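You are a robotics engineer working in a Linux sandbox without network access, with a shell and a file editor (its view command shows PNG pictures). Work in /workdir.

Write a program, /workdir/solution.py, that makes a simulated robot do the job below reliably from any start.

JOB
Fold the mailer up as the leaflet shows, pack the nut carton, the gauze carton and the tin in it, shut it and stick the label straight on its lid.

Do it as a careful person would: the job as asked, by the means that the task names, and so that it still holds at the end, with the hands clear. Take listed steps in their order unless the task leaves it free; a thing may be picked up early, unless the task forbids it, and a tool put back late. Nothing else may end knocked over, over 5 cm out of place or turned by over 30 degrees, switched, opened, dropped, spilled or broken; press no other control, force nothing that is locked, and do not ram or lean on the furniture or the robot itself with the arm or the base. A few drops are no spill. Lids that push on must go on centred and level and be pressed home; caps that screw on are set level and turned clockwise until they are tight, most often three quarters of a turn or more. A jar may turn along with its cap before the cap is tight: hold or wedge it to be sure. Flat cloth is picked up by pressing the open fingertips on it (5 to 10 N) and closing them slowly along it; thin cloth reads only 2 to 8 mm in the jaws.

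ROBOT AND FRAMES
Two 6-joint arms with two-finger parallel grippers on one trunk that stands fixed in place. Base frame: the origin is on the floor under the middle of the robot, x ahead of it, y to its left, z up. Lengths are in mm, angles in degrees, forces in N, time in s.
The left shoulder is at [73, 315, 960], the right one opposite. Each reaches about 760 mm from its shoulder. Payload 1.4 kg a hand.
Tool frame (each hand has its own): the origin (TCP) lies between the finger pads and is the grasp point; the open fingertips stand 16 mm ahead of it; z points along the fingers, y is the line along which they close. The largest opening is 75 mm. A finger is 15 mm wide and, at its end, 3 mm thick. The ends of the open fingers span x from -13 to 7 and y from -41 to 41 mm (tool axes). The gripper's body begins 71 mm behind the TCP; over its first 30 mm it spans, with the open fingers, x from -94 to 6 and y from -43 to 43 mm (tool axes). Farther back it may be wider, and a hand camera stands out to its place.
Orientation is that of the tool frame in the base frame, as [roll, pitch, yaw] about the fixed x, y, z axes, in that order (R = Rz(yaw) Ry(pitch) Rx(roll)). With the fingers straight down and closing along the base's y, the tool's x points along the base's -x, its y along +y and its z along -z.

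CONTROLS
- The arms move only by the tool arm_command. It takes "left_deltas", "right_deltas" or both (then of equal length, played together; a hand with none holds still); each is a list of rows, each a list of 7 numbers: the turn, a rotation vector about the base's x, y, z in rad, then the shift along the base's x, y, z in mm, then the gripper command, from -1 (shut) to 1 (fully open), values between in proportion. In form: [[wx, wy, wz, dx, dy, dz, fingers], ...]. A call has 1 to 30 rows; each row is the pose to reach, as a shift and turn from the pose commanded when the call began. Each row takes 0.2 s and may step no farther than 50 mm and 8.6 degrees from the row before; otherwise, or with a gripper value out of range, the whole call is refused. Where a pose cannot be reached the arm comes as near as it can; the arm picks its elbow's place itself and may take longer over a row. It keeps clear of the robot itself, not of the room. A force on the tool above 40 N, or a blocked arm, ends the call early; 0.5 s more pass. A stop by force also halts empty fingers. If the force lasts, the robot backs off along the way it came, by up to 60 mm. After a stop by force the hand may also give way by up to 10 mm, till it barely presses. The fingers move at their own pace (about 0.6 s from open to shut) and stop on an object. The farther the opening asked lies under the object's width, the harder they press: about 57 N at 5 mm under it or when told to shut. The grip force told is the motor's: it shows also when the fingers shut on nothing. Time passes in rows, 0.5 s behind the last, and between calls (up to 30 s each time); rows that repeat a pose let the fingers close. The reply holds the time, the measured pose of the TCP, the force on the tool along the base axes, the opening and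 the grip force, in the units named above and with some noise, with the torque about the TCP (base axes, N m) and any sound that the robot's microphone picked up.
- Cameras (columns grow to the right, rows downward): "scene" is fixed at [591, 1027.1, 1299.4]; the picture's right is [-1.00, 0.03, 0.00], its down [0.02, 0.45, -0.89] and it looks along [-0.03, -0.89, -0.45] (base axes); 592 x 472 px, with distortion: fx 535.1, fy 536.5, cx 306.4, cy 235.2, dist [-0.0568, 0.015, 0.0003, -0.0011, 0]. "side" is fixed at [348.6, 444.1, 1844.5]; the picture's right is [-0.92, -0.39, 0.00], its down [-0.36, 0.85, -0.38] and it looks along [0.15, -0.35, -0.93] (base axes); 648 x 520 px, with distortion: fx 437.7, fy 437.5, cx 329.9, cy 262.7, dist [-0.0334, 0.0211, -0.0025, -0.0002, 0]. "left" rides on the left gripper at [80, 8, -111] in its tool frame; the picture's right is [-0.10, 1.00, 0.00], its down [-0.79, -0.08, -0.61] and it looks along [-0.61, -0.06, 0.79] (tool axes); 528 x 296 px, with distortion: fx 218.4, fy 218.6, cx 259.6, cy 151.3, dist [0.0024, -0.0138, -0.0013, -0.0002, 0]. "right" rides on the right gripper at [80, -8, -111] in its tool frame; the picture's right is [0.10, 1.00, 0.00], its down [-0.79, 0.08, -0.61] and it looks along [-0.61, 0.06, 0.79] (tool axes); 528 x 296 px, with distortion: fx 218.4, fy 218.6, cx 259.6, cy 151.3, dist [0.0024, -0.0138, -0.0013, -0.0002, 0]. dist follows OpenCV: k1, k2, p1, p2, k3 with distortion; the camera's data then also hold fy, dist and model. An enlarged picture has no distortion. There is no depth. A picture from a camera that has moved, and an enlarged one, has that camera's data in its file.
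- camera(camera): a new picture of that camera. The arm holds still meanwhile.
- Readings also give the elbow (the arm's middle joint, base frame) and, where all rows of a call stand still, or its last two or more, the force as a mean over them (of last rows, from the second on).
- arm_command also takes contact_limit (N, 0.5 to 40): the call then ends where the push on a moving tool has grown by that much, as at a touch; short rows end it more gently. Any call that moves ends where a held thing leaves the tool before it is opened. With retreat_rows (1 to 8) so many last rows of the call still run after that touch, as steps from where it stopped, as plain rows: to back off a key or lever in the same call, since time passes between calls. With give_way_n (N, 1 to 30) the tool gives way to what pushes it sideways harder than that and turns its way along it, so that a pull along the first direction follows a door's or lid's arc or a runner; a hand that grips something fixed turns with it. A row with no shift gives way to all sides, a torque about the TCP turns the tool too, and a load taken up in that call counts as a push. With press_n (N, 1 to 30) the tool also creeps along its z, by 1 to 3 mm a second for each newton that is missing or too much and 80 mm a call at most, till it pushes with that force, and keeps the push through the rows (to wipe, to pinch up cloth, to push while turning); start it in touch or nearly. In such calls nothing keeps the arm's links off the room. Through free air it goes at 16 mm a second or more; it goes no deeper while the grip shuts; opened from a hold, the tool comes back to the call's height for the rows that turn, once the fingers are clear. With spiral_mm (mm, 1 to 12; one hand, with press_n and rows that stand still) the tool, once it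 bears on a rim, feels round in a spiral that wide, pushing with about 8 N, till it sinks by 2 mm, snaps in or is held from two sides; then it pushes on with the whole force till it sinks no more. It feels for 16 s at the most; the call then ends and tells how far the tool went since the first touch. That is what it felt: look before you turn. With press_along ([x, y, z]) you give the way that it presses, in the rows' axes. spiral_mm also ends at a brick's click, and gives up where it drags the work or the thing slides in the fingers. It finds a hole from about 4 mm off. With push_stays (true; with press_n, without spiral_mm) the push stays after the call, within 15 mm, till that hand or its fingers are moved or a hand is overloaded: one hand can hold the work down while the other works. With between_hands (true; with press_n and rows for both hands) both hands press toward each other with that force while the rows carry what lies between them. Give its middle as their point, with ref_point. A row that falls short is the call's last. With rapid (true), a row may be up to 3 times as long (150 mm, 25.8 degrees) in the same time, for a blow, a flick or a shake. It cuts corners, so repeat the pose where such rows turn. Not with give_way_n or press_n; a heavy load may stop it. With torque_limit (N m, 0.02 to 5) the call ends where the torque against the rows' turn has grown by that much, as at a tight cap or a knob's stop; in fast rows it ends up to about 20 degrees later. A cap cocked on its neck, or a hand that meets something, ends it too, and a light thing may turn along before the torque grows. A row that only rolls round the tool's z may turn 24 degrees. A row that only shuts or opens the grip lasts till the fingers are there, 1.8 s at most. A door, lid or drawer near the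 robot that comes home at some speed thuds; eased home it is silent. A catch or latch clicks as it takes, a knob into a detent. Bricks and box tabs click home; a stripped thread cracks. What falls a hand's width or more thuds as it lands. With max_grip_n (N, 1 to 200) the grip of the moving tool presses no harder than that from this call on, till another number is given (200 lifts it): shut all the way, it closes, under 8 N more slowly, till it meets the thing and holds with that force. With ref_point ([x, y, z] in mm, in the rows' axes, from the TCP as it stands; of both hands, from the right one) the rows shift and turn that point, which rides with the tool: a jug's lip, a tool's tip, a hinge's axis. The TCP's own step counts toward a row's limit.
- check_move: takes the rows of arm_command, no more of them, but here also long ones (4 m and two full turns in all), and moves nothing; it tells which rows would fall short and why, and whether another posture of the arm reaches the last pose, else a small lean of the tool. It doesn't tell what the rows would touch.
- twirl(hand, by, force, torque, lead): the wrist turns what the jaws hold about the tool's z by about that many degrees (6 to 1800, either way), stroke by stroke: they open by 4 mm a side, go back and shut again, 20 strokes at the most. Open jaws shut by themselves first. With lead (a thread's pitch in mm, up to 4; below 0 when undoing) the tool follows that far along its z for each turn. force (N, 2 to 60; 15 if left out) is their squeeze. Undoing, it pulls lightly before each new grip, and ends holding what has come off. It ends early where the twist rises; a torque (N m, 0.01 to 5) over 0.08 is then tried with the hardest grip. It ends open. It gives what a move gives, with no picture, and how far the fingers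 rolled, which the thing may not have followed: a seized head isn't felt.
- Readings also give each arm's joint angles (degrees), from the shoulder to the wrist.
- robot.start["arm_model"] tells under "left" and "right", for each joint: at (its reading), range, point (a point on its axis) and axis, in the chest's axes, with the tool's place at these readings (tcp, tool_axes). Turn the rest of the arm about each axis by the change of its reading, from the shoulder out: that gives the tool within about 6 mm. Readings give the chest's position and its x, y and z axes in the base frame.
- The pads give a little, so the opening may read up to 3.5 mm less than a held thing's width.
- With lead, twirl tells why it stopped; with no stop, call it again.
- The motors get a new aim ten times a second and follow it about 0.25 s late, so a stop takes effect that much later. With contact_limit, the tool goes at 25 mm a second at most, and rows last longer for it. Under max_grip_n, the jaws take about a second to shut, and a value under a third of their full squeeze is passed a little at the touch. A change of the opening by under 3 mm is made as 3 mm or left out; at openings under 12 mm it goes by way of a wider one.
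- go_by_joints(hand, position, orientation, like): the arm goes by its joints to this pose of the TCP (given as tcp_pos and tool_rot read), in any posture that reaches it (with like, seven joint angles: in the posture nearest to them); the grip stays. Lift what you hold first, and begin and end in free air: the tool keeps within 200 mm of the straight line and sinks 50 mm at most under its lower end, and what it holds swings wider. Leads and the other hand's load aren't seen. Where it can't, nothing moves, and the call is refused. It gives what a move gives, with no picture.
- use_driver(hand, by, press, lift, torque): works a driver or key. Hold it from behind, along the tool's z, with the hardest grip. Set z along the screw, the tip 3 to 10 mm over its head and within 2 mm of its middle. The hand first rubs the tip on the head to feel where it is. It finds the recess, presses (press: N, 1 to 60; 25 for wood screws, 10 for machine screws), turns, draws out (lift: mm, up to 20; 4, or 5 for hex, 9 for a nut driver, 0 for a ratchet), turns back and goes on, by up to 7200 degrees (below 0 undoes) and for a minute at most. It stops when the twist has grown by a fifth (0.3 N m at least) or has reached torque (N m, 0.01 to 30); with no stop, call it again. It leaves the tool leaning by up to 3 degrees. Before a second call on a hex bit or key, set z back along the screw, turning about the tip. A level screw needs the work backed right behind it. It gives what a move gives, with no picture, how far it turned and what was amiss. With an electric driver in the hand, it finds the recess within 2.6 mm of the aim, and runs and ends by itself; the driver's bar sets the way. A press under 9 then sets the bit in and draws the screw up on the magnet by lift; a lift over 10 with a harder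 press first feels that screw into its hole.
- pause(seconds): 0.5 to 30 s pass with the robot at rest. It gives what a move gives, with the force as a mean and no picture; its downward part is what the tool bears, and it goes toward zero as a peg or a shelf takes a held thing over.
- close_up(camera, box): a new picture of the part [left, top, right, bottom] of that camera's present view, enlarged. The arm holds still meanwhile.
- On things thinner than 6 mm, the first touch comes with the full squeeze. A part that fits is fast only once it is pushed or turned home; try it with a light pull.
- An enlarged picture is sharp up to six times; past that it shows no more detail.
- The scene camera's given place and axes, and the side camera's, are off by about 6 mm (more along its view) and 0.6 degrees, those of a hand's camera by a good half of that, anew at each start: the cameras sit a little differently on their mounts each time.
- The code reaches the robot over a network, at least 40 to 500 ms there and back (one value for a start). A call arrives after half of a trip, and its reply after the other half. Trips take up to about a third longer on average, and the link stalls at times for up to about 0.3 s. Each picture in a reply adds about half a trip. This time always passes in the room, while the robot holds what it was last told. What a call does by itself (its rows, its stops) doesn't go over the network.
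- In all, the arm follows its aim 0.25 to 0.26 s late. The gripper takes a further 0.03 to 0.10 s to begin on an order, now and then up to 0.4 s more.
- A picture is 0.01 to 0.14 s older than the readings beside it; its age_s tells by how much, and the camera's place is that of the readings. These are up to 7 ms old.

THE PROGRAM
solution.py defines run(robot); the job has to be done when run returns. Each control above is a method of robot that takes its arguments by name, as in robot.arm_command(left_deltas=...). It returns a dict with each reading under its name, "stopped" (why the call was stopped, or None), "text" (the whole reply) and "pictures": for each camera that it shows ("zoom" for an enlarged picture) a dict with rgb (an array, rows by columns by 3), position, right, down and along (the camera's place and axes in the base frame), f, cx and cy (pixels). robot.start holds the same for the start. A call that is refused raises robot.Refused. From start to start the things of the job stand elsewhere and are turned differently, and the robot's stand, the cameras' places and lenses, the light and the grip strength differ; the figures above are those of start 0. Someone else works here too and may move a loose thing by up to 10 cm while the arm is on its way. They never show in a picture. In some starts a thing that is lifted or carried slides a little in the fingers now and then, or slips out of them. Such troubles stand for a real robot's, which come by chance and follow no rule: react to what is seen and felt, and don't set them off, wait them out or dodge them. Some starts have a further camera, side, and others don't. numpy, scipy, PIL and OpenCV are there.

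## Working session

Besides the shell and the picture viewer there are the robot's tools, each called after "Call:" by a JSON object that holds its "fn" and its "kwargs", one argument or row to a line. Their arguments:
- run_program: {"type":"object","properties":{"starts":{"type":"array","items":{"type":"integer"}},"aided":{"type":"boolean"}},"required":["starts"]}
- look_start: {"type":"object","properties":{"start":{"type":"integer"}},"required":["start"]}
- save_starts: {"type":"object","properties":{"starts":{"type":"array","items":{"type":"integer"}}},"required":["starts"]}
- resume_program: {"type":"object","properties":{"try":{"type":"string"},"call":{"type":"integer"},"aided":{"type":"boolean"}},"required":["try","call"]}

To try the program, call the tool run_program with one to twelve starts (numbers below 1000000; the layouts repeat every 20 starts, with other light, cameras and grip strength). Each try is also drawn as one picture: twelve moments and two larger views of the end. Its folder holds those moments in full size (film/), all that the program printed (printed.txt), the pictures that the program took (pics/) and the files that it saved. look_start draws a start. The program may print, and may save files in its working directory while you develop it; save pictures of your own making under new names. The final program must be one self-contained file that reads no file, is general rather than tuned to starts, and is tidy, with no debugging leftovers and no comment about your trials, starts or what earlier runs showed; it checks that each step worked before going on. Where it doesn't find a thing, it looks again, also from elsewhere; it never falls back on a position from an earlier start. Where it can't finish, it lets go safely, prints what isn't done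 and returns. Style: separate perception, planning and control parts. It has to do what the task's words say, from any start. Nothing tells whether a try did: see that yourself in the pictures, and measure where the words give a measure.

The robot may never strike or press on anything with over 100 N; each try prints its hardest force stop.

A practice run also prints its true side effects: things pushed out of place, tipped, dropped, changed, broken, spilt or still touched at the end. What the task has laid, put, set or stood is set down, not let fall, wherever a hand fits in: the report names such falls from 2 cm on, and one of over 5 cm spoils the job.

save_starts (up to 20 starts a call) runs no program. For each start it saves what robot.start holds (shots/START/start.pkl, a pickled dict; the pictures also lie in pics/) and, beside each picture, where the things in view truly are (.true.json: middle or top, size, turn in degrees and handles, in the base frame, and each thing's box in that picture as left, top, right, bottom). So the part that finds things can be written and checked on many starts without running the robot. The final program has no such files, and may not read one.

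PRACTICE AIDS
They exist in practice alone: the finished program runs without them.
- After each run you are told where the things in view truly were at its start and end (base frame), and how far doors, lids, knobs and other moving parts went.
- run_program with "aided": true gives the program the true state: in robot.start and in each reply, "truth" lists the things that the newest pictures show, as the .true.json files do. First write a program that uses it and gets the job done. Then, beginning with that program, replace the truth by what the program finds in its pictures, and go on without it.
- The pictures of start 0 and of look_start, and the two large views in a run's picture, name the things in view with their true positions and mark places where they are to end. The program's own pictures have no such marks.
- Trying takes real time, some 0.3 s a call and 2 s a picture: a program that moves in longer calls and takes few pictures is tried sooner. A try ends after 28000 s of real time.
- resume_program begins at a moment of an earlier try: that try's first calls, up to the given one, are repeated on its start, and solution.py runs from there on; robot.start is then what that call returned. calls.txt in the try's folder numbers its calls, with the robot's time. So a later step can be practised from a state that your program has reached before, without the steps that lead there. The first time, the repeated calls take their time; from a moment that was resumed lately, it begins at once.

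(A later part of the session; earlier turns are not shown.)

View /tmp/m.jpg

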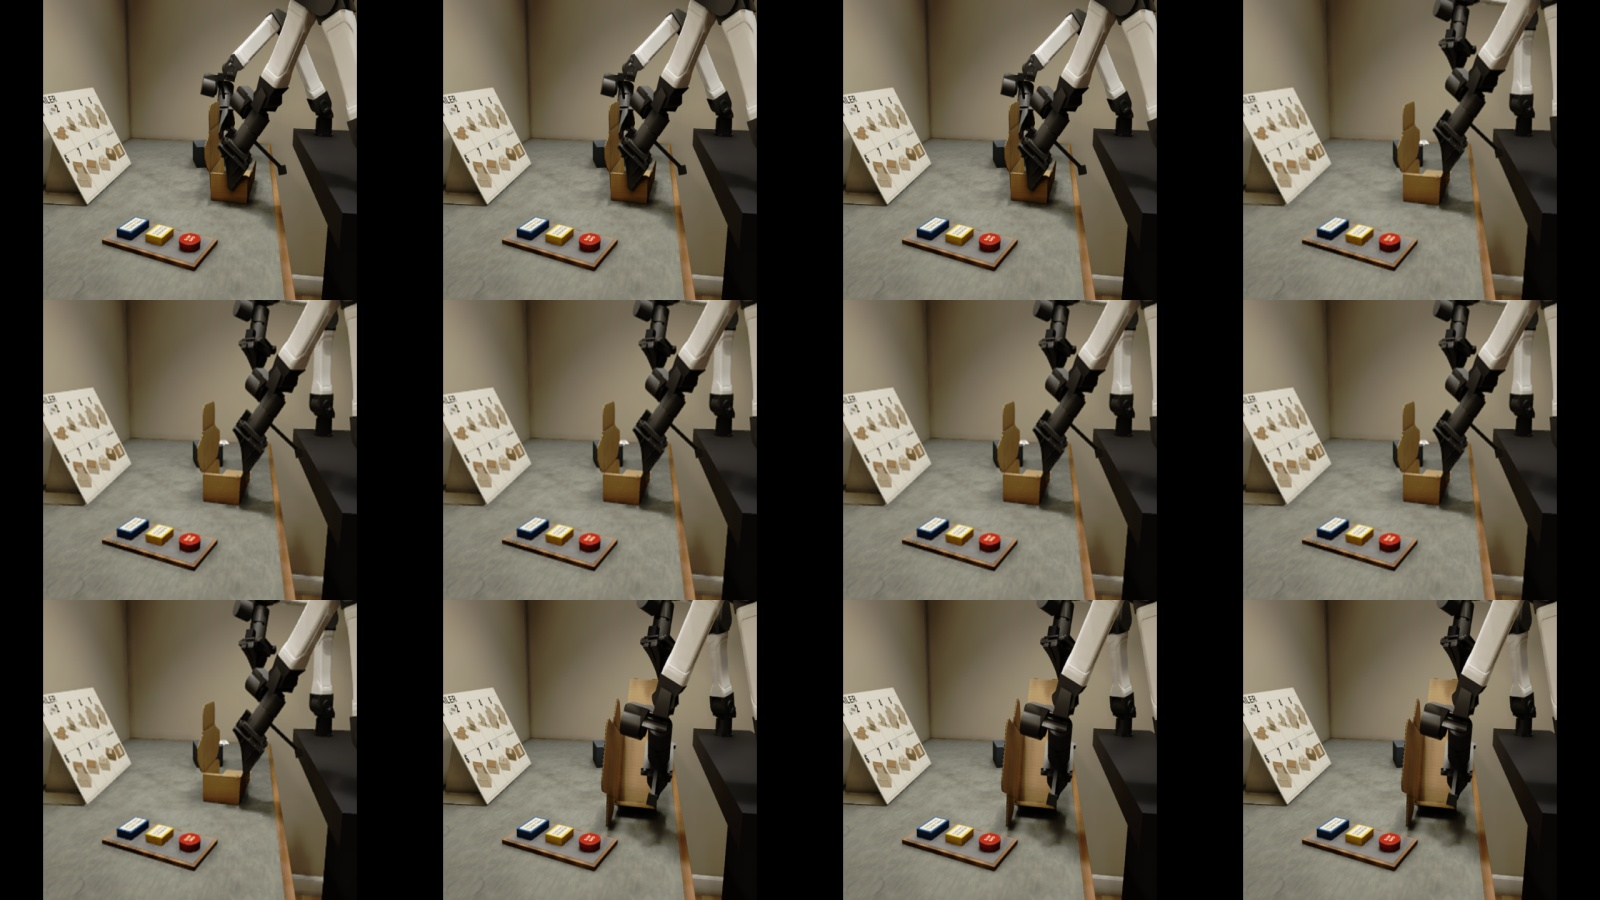

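```bash
cd /workdir && sed -i "s/def release(self, hand):/def release(self, hand, back=70):/; s/frame(p=-70 \* UP)/frame(p=-back * UP)/" src/job.py && sed -i "s/j.release('left')/j.release('left',105)/; s/p=-90\*UP/p=-100*UP/" /tmp/e.py && ./mk.sh 055 open < /tmp/e.py && ./fk.sh | tail -1
```

```text
resume 055_start1 call ['249', '646.1'] 646.1
calls 54 sim 203.20000000000005 cpu 3.8169758319854736
```

Call:
{"fn": "resume_program", "kwargs": {
  "try": "055_start1",
  "call": 249,
  "aided": true
}}

```text
start 1: the program ran to its end; ended at 665 s after 8 calls; force stops 0; side effects: none; picture: runs/058_start1/film.png
truly, at the start (base frame, mm): mailer middle [404.0, -60.0, 741.0], turned -97.0 degrees; nut carton middle [609.0, 330.0, 758.0], turned 74.0 degrees; mailer inside top [408.0, -60.0, 743.0], turned -97.0 degrees; gauze carton middle [537.0, 351.0, 758.0], turned 74.0 degrees; tin middle [462.0, 372.0, 758.0], turned 74.0 degrees; label middle [484.0, -322.0, 815.0], turned -72.0 degrees; mailer right inner wall middle [379.0, -259.0, 741.0], turned to 0.0 degrees (shut 90.0, open 0.0); mailer right wall top middle [384.0, -222.0, 741.0], turned to 0.0 degrees (shut 90.0, open 0.0); label feeder middle [522.0, -309.0, 777.0], turned -72.0 degrees; mailer right outer wall middle [388.0, -183.0, 741.0], turned to -0.0 degrees (shut 90.0, open 0.0); mailer right front ear middle [303.0, -157.0, 741.0], turned to -0.0 degrees (shut 90.0, open 0.0); mailer right back ear middle [478.0, -179.0, 741.0], turned to 0.0 degrees (shut 90.0, open 0.0); order parts board middle [537.0, 351.0, 745.0], turned 74.0 degrees; mailer right lid wing middle [567.0, -184.0, 741.0], turned to 0.0 degrees (shut 90.0, open 0.0); mailer front wall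 middle [315.0, -49.0, 741.0], turned to 0.0 degrees (shut 90.0, open 0.0)
truly, at the end (base frame, mm): mailer middle [414.0, 15.0, 741.0], turned -96.0 degrees; nut carton middle [609.0, 330.0, 758.0], turned 74.0 degrees; mailer inside top [418.0, 15.0, 743.0], turned -96.0 degrees; gauze carton middle [537.0, 351.0, 758.0], turned 74.0 degrees; tin middle [462.0, 372.0, 758.0], turned 74.0 degrees; label middle [484.0, -322.0, 815.0], turned -72.0 degrees; mailer left front ear middle [392.0, 103.0, 776.0], turned to 89.6 degrees (shut 90.0, open 0.0); mailer left wall top middle [423.0, 100.0, 813.0], turned to 80.1 degrees (shut 90.0, open 0.0); mailer front wall middle [359.0, 21.0, 777.0], turned to 87.9 degrees (shut 90.0, open 0.0); mailer left inner wall middle [422.0, 96.0, 779.0], turned to 99.3 degrees (shut 90.0, open 0.0); mailer left outer wall middle [423.0, 103.0, 777.0], turned to 89.7 degrees (shut 90.0, open 0.0); mailer left lid wing middle [483.0, 112.0, 864.0], turned to 0.0 degrees (shut 90.0, open 0.0); mailer lid middle [472.0, 9.0, 865.0], turned to 0.2 degrees (shut 90.0, open 0.0); mailer back wall middle [469.0, 10.0, 777.0], turned to 87.9 degrees (shut 90.0, open 0.0); mailer tuck flap middle [474.0, 9.0, 949.0], turned to 1.2 degrees (shut 90.0, open 0.0); mailer right front ear middle [347.0, -87.0, 776.0], turned to -0.8 degrees (shut 90.0, open 0.0)
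truly, parts that move: mailer right inner wall turns from 90 (shut) to 0 (open) degrees: 0 at the start, 0 to 0 on the way, 0 at the end; mailer right wall top turns from 90 (shut) to 0 (open) degrees: 0 at the start, 0 to 0 on the way, 0 at the end; mailer right outer wall turns from 90 (shut) to 0 (open) degrees: -0 at the start, -0 to -0 on the way, -0 at the end; mailer right front ear turns from 90 (shut) to 0 (open) degrees: -0 at the start, -0.8 to -0 on the way, -0.8 at the end; mailer right back ear turns from 90 (shut) to 0 (open) degrees: 0 at the start, -1.3 to 0 on the way, -1.3 at the end; mailer right lid wing turns from 90 (shut) to 0 (open) degrees: 0 at the start, 0 to 0.7 on the way, 0.7 at the end; mailer front wall turns from 90 (shut) to 0 (open) degrees: 0 at the start, 0 to 87.9 on the way, 87.9 at the end; mailer left front ear turns from 90 (shut) to 0 (open) degrees: 89.6 at the start, 89.6 to 89.6 on the way, 89.6 at the end
look M[-20. 13. 1.] -1 0 feL=90 tL=80 F=88 iL=99 oL=90 beL=90 B=88
   saw [418.1  14.  -96.1] F=88 B=87 tuck=2 feL=90 beL=90 oL=90 tL=80 iL=99 beR=-2 oR=-2
  why left z [ 0.  0. -1.] x [ 1. -0.  0.] [joint,self,room,arms] [-11.   1. -10.   1.] at [3 1 2 1] of 4 q [ 40.4  29.6  90.7  57.1  89.3 122.3]
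     gap 0 {'outerL': (2, -6), 'topL': (2, -10), 'innerL': (1, -8)}
  why left z [-0.1  0.  -1. ] x [ 1.  -0.  -0.1] [joint,self,room,arms] [-13.  12. -10.  -0.] at [3 1 2 3] of 4 q [ 42.3  32.1  86.   62.2  93.5 124.3]
     gap 0 {'outerL': (1, -7), 'topL': (2, -10), 'innerL': (1, -8)}
EXC Failed('no clear pose for the left hand') [('run', 1627), ('grasp', 1430), ('plan', 1551), ('plan', 1427), ('_why', 1565), ('choose', 817)]
```

```bash
cd /workdir; ls; wc -l src/*.py; cat /tmp/s.py; cat /tmp/e.py | tail -60; cat mk.sh fk.sh
```

```text
blank_rect.png
exp_back.py
exp_start.py
fake.py
film.sh
fk.sh
hd.sh
lay.py
leaflet.png
lib.py
mk.sh
pics
runs
shots
solution.py
src
start0
truths.pkl
  206 src/ctl.py
  127 src/dev.py
  125 src/geo.py
  181 src/job.py
  141 src/model.py
  470 src/plan.py
  357 src/world.py
 1607 total
def setup(robot):
    w,r=restore(robot,CK);j=DevJob(r);j.table_edge=245
    j.planner.things['feeder']=apply(flat_frame(522,-309,-72),filled(_block(-60,60,-85,60,0,76),12));return w,r,j

def tools(w,r,j):
    W=r.wait
    def wait(t): W(t);r.snap(at=(0,0,60));r.snap('side',at=(0,0,60))
    r.wait=wait
    def ck(n):
        r.checkpoint(n)
    def look(h='left'): j.travel(h,j.lookout(h));j.see([r.picture(h),r.picture('side',apply(w.ground,_block(-240,240,-130,130,0,240)))])
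    return ck,look
def setup(robot):
    w,r=restore(robot,CK);j=DevJob(r);j.table_edge=245
    j.planner.things['feeder']=apply(flat_frame(522,-309,-72),filled(_block(-60,60,-85,60,0,76),12));return w,r,j

def tools(w,r,j):
    W=r.wait
    def wait(t): W(t);r.snap(at=(0,0,60));r.snap('side',at=(0,0,60))
    r.wait=wait
    def ck(n):
        r.checkpoint(n)
    def look(h='left'): j.travel(h,j.lookout(h));j.see([r.picture(h),r.picture('side',apply(w.ground,_block(-240,240,-130,130,0,240)))])
    return ck,look
@guarded
def run(robot):
    w,r,j=setup(robot);ck,look=tools(w,r,j);h='left';r.adrift.clear()
    for n in ('front','back','outerL','topL','innerL','front_earL','back_earL'): w.expect(n,89,2)
    w.expect('lid',0,2)
    j.release('left',105);j.release('right');look('right');j.grasp(h,'front',[dict(front=88),dict(roll=48,outerR=48,front_earR=90,back_earR=90)])
    j.shift(h,flat_frame(385,110,-92));look('right');ck('moved')
    j.ear('right','back_earR',150);j.ear('right','front_earR',148);look('right');ck('ears')
    j.park('right');j.tip(h,'R',48);look('right');ck('tipped')
    j.roll('right','R');r.grip('right',40);r.move({'right':[r.goal['right']@frame(p=-100*UP)]},speed=10);look('right');r.snap();ck('box')
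#!/bin/bash
# usage: mk.sh [run_dir checkpoint] < experiment   -> solution.py ; prints the call number to resume from
cd /workdir
cat src/geo.py src/model.py src/world.py $(ls src/see.py src/plan.py 2>/dev/null) src/ctl.py $(ls src/job.py 2>/dev/null) src/dev.py > lib.py
cp lib.py solution.py
if [ -n "$1" ]; then python3 - "$1" "$2" <<'PY'
import sys,glob,zlib,base64
d=glob.glob(f'runs/{sys.argv[1]}*')[0]
f=sorted(glob.glob(f'{d}/ck_{sys.argv[2]}_*.pkl'))[0];t=float(f.split('_')[-1][:-4])
L=[l.split() for l in open(d+'/calls.txt') if 'pause' in l]
print('resume',d.split('/')[1],'call',min(L,key=lambda l:abs(float(l[1])-t))[:2],t)
open('solution.py','a').write(f"\nCK='{base64.b64encode(zlib.compress(open(f,'rb').read())).decode()}'\n")
PY
fi
cat >> solution.py
#!/bin/bash
cd /workdir; OMP_NUM_THREADS=1 python3 fake.py 2>&1 | grep -v '^ *[~^]' | awk '/^  File/{f=$0;getline;l=$0;next} {if(l!=""){print f;print l;l=""} print}'
```

```bash
cd /workdir; cat src/geo.py src/model.py src/ctl.py
```

```text
from functools import lru_cache, partial
from heapq import heappop, heappush
from itertools import count, product

import cv2
import numpy as np
from scipy.optimize import nnls
from scipy.spatial import ConvexHull
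from scipy.spatial.transform import Rotation

TABLE = 740.0
UP = np.array([0.0, 0.0, 1.0])


def vec(*v):
    return np.array(v, float)


def unit(v):
    v = np.asarray(v, float)
    return v / np.linalg.norm(v)


def rot(axis, degrees):
    return cv2.Rodrigues(unit(axis) * np.radians(degrees))[0]


def rot_of(rotvec):
    return cv2.Rodrigues(np.asarray(rotvec, float))[0]


def rotvec_of(R):
    return Rotation.from_matrix(R).as_rotvec()


def frame(R=None, p=None):
    T = np.eye(4)
    if R is not None:
        T[:3, :3] = R
    if p is not None:
        T[:3, 3] = p
    return T


def about(pivot, axis, degrees):
    R = rot(axis, degrees)
    return frame(R, pivot - R @ pivot)


def inverse(T):
    return frame(T[:3, :3].T, -T[:3, :3].T @ T[:3, 3])


def apply(T, points):
    return np.asarray(points, float) @ T[:3, :3].T + T[:3, 3]


def flat_frame(x, y, yaw, z=TABLE):
    return frame(rot(UP, yaw), (x, y, z))


def yaw_of(T):
    return np.degrees(np.arctan2(T[1, 0], T[0, 0]))


def wrap(a, period=360.0):
    return (a + period / 2) % period - period / 2


def blend(A, B, s):
    return frame(rot_of(s * rotvec_of(B[:3, :3] @ A[:3, :3].T)) @ A[:3, :3], (1 - s) * A[:3, 3] + s * B[:3, 3])


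def apart(A, B):
    """Distance (mm) and angle (degrees) between two poses."""
    return (np.linalg.norm(A[:3, 3] - B[:3, 3]),
            np.degrees(np.linalg.norm(rotvec_of(B[:3, :3] @ A[:3, :3].T))))


def aim(z, x):
    """Tool orientation with the fingers along z and the camera's side towards x."""
    z = unit(z)
    y = unit(np.cross(z, x))
    return np.column_stack([np.cross(y, z), y, z])


BASE = {'left': vec(60, 300, 960), 'right': vec(60, -300, 960)}
SIDE = {'left': 1.0, 'right': -1.0}
LIMITS = np.array([[-148, 173], [-88, 118], [2, 175], [-88, 88], [2, 178], [-118, 118]], float)
UPPER, FORE, FORE_BEND, WRIST = 264.0, np.hypot(245, 60), np.arctan2(60, 245), 74.0
WRIST_IN_TOOL = vec(-44, 0, -166.3)


def joints_for(hand, T):
    """Joint angles (degrees) that put the tool at T, or None out of reach."""
    w = apply(T, WRIST_IN_TOOL) - BASE[hand]
    swing = np.arctan2(w[1], w[0])
    c, s = np.cos(swing), np.sin(swing)
    R = np.array([[c, s, 0], [-s, c, 0], [0, 0, 1]]) @ T[:3, :3]
    pitch = np.arctan2(-R[2, 2], R[0, 2])
    yaw = np.arcsin(np.clip(R[1, 2], -1, 1))
    roll = np.arctan2(R[1, 0], R[1, 1])
    r = np.hypot(w[0], w[1]) - 20 - WRIST * np.cos(pitch)
    z = w[2] + WRIST * np.sin(pitch)
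    bend = (r * r + z * z - UPPER ** 2 - FORE ** 2) / (2 * UPPER * FORE)
    if abs(bend) > 1:
        return None
    bend = np.arccos(bend)
    q2 = np.arctan2(r, z) - np.arctan2(FORE * np.sin(bend), UPPER + FORE * np.cos(bend))
    q3 = bend + FORE_BEND
    q4 = pitch - q2 - (q3 - np.pi / 2)
    k = SIDE[hand]
    return np.degrees([-k * swing, q2, q3, q4, np.pi / 2 + k * yaw, -k * roll])


def link_frames(hand, q):
    """Frames after each of the six joints, then the tool's."""
    k = SIDE[hand]
    steps = [(BASE[hand], UP, -k * q[0]), ((20, 0, 0), (0, 1, 0), q[1]), ((0, 0, UPPER), (0, 1, 0), q[2] - 90),
             ((245, 0, 60), (0, 1, 0), q[3]), ((WRIST, 0, 0), UP, k * (q[4] - 90)), ((0, 0, 0), (1, 0, 0), -k * q[5])]
    T, out = np.eye(4), []
    for p, axis, angle in steps:
        T = T @ frame(rot(axis, angle), p)
        out.append(T)
    return out + [T @ frame(rot((0, 1, 0), 90), (166.3, 0, -44))]


CARD = 3.0


def _mirrored(half):
    return half + [(-x, y) for x, y in half[::-1]]


def _panels():
    """name: (parent, point on the crease, direction in which the panel leaves it, outline, indices of creased edges)."""
    ear = [(85, 56.8), (129.7, 56.8), (133.6, 60.7), (133.6, 106.2), (108.9, 120.3), (85, 122)]
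    panels = {
        'base': (None, (0, 0), (1, 0), _mirrored([(88.3, -54.1), (88.3, 54.1)]), (0, 1, 2, 3)),
        'front': ('base', (0, -54.1), (0, -1), _mirrored([(1e-3, -113), (5.4, -114.5), (9.4, -118.5), (10.9, -123.9),
                                                          (85, -123.9), (85, -54.1)]), (4, 5, 6)),
        'back': ('base', (0, 54.1), (0, 1), _mirrored([(85, 54.1), (85, 125.2)]), (0, 1, 2, 3)),
        'lid': ('back', (0, 125.2), (0, 1), _mirrored([(77, 125.2), (77, 229)]), (0, 1, 2, 3)),
        'tuck': ('lid', (0, 229), (0, 1), _mirrored([(71.9, 229), (71.9, 270.6), (70.3, 278.6), (65.5, 286),
                                                     (58.4, 290.7), (50.2, 292.4)]), (11,)),
    }
    for tag, k in (('L', -1), ('R', 1)):
        sided = {
            'front_ear': ('front', 85, [(x, -y) for x, y in ear], (5,)),
            'back_ear': ('back', 85, ear, (5,)),
            'outer': ('base', 88.3, [(88.3, -55), (159.2, -55), (159.2, 55), (88.3, 55)], (1, 3)),
            'top': ('outer' + tag, 159.2, [(159.2, -51), (166.1, -51), (166.1, 51), (159.2, 51)], (1, 3)),
            'inner': ('top' + tag, 166.1, [(166.1, -51), (233, -47.9), (233, -38.5), (235.8, -37), (235.8, -19),
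                                           (233, -17.5), (233, 17.5), (235.8, 19), (235.8, 37), (233, 38.5),
                                           (233, 47.9), (166.1, 51)], (11,)),
            'wing': ('lid', 77, [(77, 126.8), (86.5, 128), (96.8, 131.7), (107.2, 137.7), (117.3, 146.3),
                                 (127.5, 157.2), (137.7, 170.3), (137.7, 199.7), (77, 221.3)], (8,)),
        }
        for name, (parent, x0, outline, creased) in sided.items():
            panels[name + tag] = (parent, (k * x0, 0), (k, 0), [(k * x, y) for x, y in outline], creased)
    return panels


PANELS = _panels()
CREASES = [name for name in PANELS if name != 'base']


def panel_frames(base, folds):
    """For each panel, the frame that takes its points in the flat blank to where they are. Beside the creases'
    angles, folds may hold the tilt by which the whole mailer has rocked back on its back crease, and its roll
    over a side crease (to the right if positive)."""
    roll = folds.get('roll', 0.0)
    if roll:
        base = base @ about(vec(np.sign(roll) * PANELS['outerR'][1][0], 0, CARD / 2), (0, 1, 0), roll)
    frames = {'base': base @ about(vec(*PANELS['back'][1], CARD / 2), (-1, 0, 0), folds.get('tilt', 0.0))}
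    for name in CREASES:
        parent, point, out = PANELS[name][:3]
        frames[name] = frames[parent] @ about(vec(*point, CARD / 2), (out[1], -out[0], 0), folds.get(name, 0.0))
    return frames


def crease_line(frames, crease):
    """A point on a crease, and the axis about which its panel folds up."""
    F, (_, point, out) = frames[crease], PANELS[crease][:3]
    return apply(F, (*point, CARD / 2)), F[:3, :3] @ (out[1], -out[0], 0)


def _block(x0, x1, y0, y1, z0, z1):
    return np.array([(x, y, z) for x in (x0, x1) for y in (y0, y1) for z in (z0, z1)], float)


def hand_solids(hand, gap):
    """Convex pieces of a gripper (corner points, tool frame): fingers first, then body and camera."""
    sections = [(16, -3.5, 2), (-9, -21, 5.5), (-35, -45, 16), (-49, -62, 22), (-62, -93, 22)]
    solids = []
    for k in (-1, 1):
        rings = [[(x, k * (gap / 2 + y), z) for x in (back, 6.5) for y in (0, thick)] for z, back, thick in sections]
        solids += [np.array(a + b, float) for a, b in zip(rings, rings[1:])]
    wide = max(43, gap / 2 + 22)
    y = 8 * SIDE[hand]
    return solids + [_block(-94, 6.5, -wide, wide, -71, -60), _block(-88, 4, -43, 43, -90, -71),
                     _block(-94, -12, -32, 32, -200, -90), _block(-12, 80, y - 6, y + 6, -128, -116),
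                     _block(74, 106, y - 13, y + 13, -138, -105)]


ARM_SOLIDS = [(1, _block(-35, 35, -38, 38, -35, 300)), (2, _block(-35, 280, -38, 38, 20, 95)),
              (3, _block(-30, 105, -35, 35, -30, 100))]


def hand_camera_mount(hand):
    return MOUNTS[hand]


MOUNTS = {}


class View:
    """A picture with its camera; pose takes camera axes (right, down, along) to the base frame."""

    def __init__(self, picture, camera=None, postures=None):
        self.rgb, self.camera, self.postures = picture['rgb'], camera, postures
        u, _, vt = np.linalg.svd(np.column_stack([picture['right'], picture['down'], picture['along']]))
        self.pose = self.given = frame(u @ vt, picture['position'])
        if camera in BASE:
            self.mount = hand_camera_mount(camera)
        self.f = vec(picture['f'], picture.get('fy', picture['f']))
        self.centre = vec(picture['cx'], picture['cy'])
        self.dist = np.array(picture.get('dist', np.zeros(5)), float)
        self.size = vec(self.rgb.shape[1], self.rgb.shape[0])
        self.mask = np.zeros(self.rgb.shape[:2], np.uint8)
        log = np.log(cv2.GaussianBlur(self.rgb.astype(np.float32), (0, 0), 0.7) + 40)
        red = np.exp(log[..., 0])
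        level = cv2.GaussianBlur(cv2.dilate(red, np.ones((9, 9))), (0, 0), 2)
        tint = cv2.GaussianBlur(log[..., 0] - log[..., 2], (0, 0), 0.7)
        self.slope_x, self.slope_y = (np.dstack([cv2.Sobel(red, -1, *d, scale=1 / 8) / level,
                                                 cv2.Sobel(tint, -1, *d, scale=1 / 8)]) for d in ((1, 0), (0, 1)))
        self.card = np.clip((tint - 0.15) / 0.1, 0, 1)

    def project(self, points, pose=None):
        c = apply(inverse(self.pose if pose is None else pose), points)
        n = np.clip(c[..., :2] / np.maximum(c[..., 2:], 5.0), -20, 20)
        x, y = n[..., 0], n[..., 1]
        r2 = np.minimum(x * x + y * y, 2.2)
        k1, k2, p1, p2 = self.dist[:4]
        xs, ys = np.clip(x, -1.5, 1.5), np.clip(y, -1.5, 1.5)
        bent = np.stack([2 * p1 * xs * ys + p2 * (r2 + 2 * xs * xs), p1 * (r2 + 2 * ys * ys) + 2 * p2 * xs * ys], -1)
        return (n * (1 + k1 * r2 + k2 * r2 * r2)[..., None] + bent) * self.f + self.centre

    def rays(self, pixels):
        K = np.array([[self.f[0], 0, self.centre[0]], [0, self.f[1], self.centre[1]], [0, 0, 1]])
        n = cv2.undistortPoints(np.asarray(pixels, float).reshape(-1, 1, 2), K, self.dist)[:, 0]
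        return np.column_stack([n, np.ones(len(n))]) @ self.pose[:3, :3].T

    def on_level(self, pixels, z):
        d = self.rays(pixels)
        return self.pose[:3, 3] + d * ((z - self.pose[2, 3]) / np.minimum(d[:, 2], -1e-3))[:, None]

    def inside(self, pixels, border=2):
        return ((pixels >= border) & (pixels <= self.size - 1 - border)).all(-1)


def sample(image, pixels):
    p = np.asarray(pixels, np.float32)
    flat = p.reshape(-1, p.shape[-2] if p.ndim > 2 else 1, 2)
    out = cv2.remap(image, flat[..., 0], flat[..., 1], cv2.INTER_LINEAR, borderMode=cv2.BORDER_REPLICATE)
    return out.reshape(p.shape[:-1] + image.shape[2:])


DEAD_UP, DEAD_DOWN = vec(.33, 1.28, .72, .75, .72, .55), vec(.33, 1.4, 1.1, .75, .72, .55)


def read_pose(reply, hand):
    return frame(Rotation.from_euler('xyz', reply[hand + '_tool_rot'], degrees=True).as_matrix(), reply[hand + '_tcp_pos'])


def lead(heading):
    """How far a joint's aim has to run ahead of it to overcome its friction."""
    return heading * np.where(heading > 0, DEAD_UP, DEAD_DOWN)


class Rig:
    """Drives the soft arms to true poses, and takes pictures."""

    def __init__(self, robot, world):
        self.robot, self.world, self.reply = robot, world, robot.start
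        self.aimed = {h: read_pose(self.reply, h) for h in HANDS}
        self.heading = {h: np.zeros(6) for h in HANDS}
        self.gap = {h: min(75.0, self.reply[h + '_finger_gap']) for h in HANDS}
        self.push = {h: np.zeros(3) for h in HANDS}
        self.sounds, self.adrift = [], set()
        for hand in HANDS:
            MOUNTS[hand] = inverse(self.aimed[hand]) @ View(robot.start['pictures'][hand]).given
        self.cameras = {name: View(p, name, self.postures()) for name, p in robot.start['pictures'].items()}
        self.goal = {h: self.tool(h) for h in HANDS}

    def joints(self, hand):
        q = joints_for(hand, read_pose(self.reply, hand))
        coarse = np.delete(np.array(self.reply[hand + '_joint angles'], float), 2)
        return coarse if q is None or np.abs(q - coarse).max() > 0.5 else (q + coarse) / 2

    def posture(self, hand):
        return Posture(hand, self.joints(hand), self.heading[hand], max(0.0, self.reply[hand + '_finger_gap']))

    def postures(self):
        return {h: self.posture(h) for h in HANDS}

    def tool(self, hand):
        return self.world.tool(self.posture(hand))

    def tip(self, hand):
        return apply(self.tool(hand), TIP)

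    def force(self, hand):
        return np.array(self.reply.get(hand + '_mean force', self.reply[hand + '_ft_force']), float)

    def met_nothing(self, hand):
        """Whether the pushing fingertips have run ahead of their goal as they do in free air."""
        push = self.push[hand]
        return (self.tip(hand) - apply(self.goal[hand], TIP)) @ push > 2.2 * push @ push

    def opening(self, hand):
        return self.reply[hand + '_finger_gap']

    def _joints_to_read(self, hand, pose, heading, error):
        """The joint readings at which the tool truly has this pose; error is the last known read-to-true step."""
        for _ in range(2):
            read = pose @ inverse(error)
            q = joints_for(hand, read)
            if q is None:
                raise Failed(f'the {hand} arm cannot reach {np.round(pose[:3, 3])}')
            error = inverse(read) @ self.world.tool(Posture(hand, q, heading, 0))
        exact = joints_for(hand, pose @ inverse(error))
        return q if exact is None else exact, error

    def _aims(self, hand, goals):
        """Poses to command for these goals, ahead of them by the joints' friction and the push; with the headings."""
        last, heading, out = self.joints(hand), self.heading[hand].copy(), []
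        error = inverse(link_frames(hand, last)[-1]) @ self.tool(hand)
        play = self.world.x[self.world.at[hand]][18:24]
        for goal in goals:
            q, error = self._joints_to_read(hand, goal.pose, heading, error)
            turned = np.where(np.abs(q - last) > 0.12, np.sign(q - last), heading)
            q += (turned - heading) * play
            last = np.where((q - last) * turned > 0, q, last)
            heading = turned
            aim = np.clip(q + lead(heading) + strain(hand, q, goal.push), LIMITS[:, 0] + .7, LIMITS[:, 1] - .7)
            out.append((link_frames(hand, aim)[-1], goal.gap, heading))
        return out

    def _resample(self, paths, speed, turn):
        """Cut the hands' paths, which have equally many goals, into rows of at most this length and turn."""
        rows = {h: [] for h in paths}
        last = {h: Goal(self.goal[h], self.gap[h], self.push[h]) for h in paths}
        for i in range(max(map(len, paths.values()))):
            ends = {h: p[min(i, len(p) - 1)] for h, p in paths.items()}
            ends = {h: g if isinstance(g, Goal) else Goal(g) for h, g in ends.items()}
            parts = 1 + int(max(max(*np.divide(apart(last[h].pose, ends[h].pose), (speed, turn)),
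                                    np.linalg.norm(ends[h].push - last[h].push) / 2) for h in paths))
            for h, b in ends.items():
                a = last[h]
                gap = a.gap if b.gap is None else b.gap
                rows[h] += [Goal(blend(a.pose, b.pose, s), a.gap + s * (gap - a.gap), a.push + s * (b.push - a.push))
                            for s in np.arange(1, parts + 1) / parts]
                last[h] = rows[h][-1]
        return rows

    def _send(self, aims, **options):
        """Play rows of (pose, opening, heading). Returns False if the robot ended them early."""
        steps = {h: [] for h in aims}
        for i in range(len(next(iter(aims.values())))):
            before = {h: steps[h][-1][0] if steps[h] else self.aimed[h] for h in aims}
            parts = 1 + int(max(max(np.divide(apart(before[h], aims[h][i][0]), (48, 8.3))) for h in aims))
            for h in aims:
                pose, gap, heading = aims[h][i]
                steps[h] += [(blend(before[h], pose, (k + 1) / parts), gap, heading) for k in range(parts)]
        for first in range(0, len(next(iter(steps.values()))), 30):
            rows = {}
            for h, todo in steps.items():
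                A = self.aimed[h]
                rows[h + '_deltas'] = [np.r_[rotvec_of(P[:3, :3] @ A[:3, :3].T), P[:3, 3] - A[:3, 3],
                                             np.clip(gap / 37.5 - 1, -1, 1)].tolist() for P, gap, _ in todo[first:first + 30]]
            self.reply = self.robot.arm_command(**rows, **options)
            for h, todo in steps.items():
                self.aimed[h], self.gap[h], self.heading[h] = todo[first:first + 30][-1]
            self.after_call()
            if self.reply['stopped'] or 'out of reach' in self.reply['text']:
                for h in [h for h in steps if self.reply['stopped'] or h + ' hand out of reach' in self.reply['text']]:
                    if not self.lost_hold():
                        self.adrift.add(h)
                    self.aimed[h] = read_pose(self.reply, h)
                    self.goal[h], self.push[h] = self.tool(h), np.zeros(3)
                return False
        return True

    def lost_hold(self):
        return 'left the tool' in self.reply['text']

    def after_call(self):
        for line in self.reply['text'].splitlines():
            if line.startswith('heard:'):
                self.sounds += [sound.strip() for sound in line[6:].split(',')]

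    def move(self, paths, speed=25.0, turn=6.0, dwell=1, **options):
        """Lead one hand or both through goals (or bare poses). Speed and turn are per row."""
        rows = self._resample(paths, speed, turn)
        aims = {h: self._aims(h, r) for h, r in rows.items()}
        for h, r in rows.items():
            self.goal[h], self.push[h] = r[-1].pose, r[-1].push
        return self._send({h: a + a[-1:] * dwell for h, a in aims.items()}, **options)

    def grip(self, hand, gap, force=200):
        """Move only the fingers. Returns the opening at which they end."""
        for _ in range(3):
            if self._send({hand: [(self.aimed[hand], gap, self.heading[hand])] * (8 if gap == 0 else 3)}, max_grip_n=force):
                break
        return self.opening(hand)

    def regain(self, hand):
        """After a call that ended early the commanded pose is unknown: in free air, command it anew."""
        if hand in self.adrift:
            pose = read_pose(self.reply, hand)
            try:
                self.reply = self.robot.go_by_joints(
                    hand=hand, position=pose[:3, 3].tolist(),
                    orientation=Rotation.from_matrix(pose[:3, :3]).as_euler('xyz', degrees=True).tolist())
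            except self.robot.Refused:
                return
            self.aimed[hand], self.goal[hand] = pose, self.tool(hand)
            self.adrift.remove(hand)

    def wait(self, seconds):
        self.reply = self.robot.pause(seconds=seconds)
        self.after_call()

    def settle(self, hand, within=1.0, tries=4):
        """In free air, nudge the joints until the fingertip is this near its goal. Returns how near it is."""
        for attempt in range(tries + 1):
            miss = np.linalg.norm(self.tip(hand) - apply(self.goal[hand], TIP))
            if miss <= within or attempt == tries:
                return miss
            now, heading = self.joints(hand), self.heading[hand]
            frames = link_frames(hand, now)
            q, _ = self._joints_to_read(hand, self.goal[hand], heading, inverse(frames[6]) @ self.tool(hand))
            levers = np.radians(joint_levers(hand, frames, apply(frames[6], TIP))).T
            wanted, best = apply(self.goal[hand], TIP) - self.tip(hand), None
            for flips in np.ndindex(2, 1, 2, 2, 2, 1):
                way = np.where(flips, -1, 1) * np.where(heading == 0, 1, heading)
                A = np.vstack([levers, np.eye(6) * 0.6]) * way
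                size, cost = nnls(A, np.r_[wanted, 0.6 * (q - now)])
                cost += 0.35 * sum(flips)
                if best is None or cost < best[0]:
                    best = cost, way, size * way
            _, way, change = best
            play = self.world.x[self.world.at[hand]][18:24]
            aim = np.where(way == heading, joints_for(hand, self.aimed[hand]), now + lead(way) + 2 * play * way) + change
            aim = np.clip(aim, LIMITS[:, 0] + .7, LIMITS[:, 1] - .7)
            self._send({hand: [(link_frames(hand, aim)[-1], self.gap[hand], way)] * 2})

    def picture(self, camera, around=None):
        """A new view; with points to keep in it, an enlarged one."""
        if around is None:
            picture = self.robot.camera(camera=camera)['pictures'][camera]
        else:
            whole = self.cameras[camera]
            whole.postures = self.postures()
            pixels = whole.project(around, self.world.camera_pose(whole))
            low = np.clip(pixels.min(0) - 4, 0, whole.size - 40)
            high = np.clip(pixels.max(0) + 4, low + 40, whole.size)
            picture = self.robot.close_up(camera=camera, box=[int(v) for v in (*low, *high)])['pictures']['zoom']
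        view = View(picture, camera, self.postures())
        view.pose = self.world.camera_pose(view)
        return view
```

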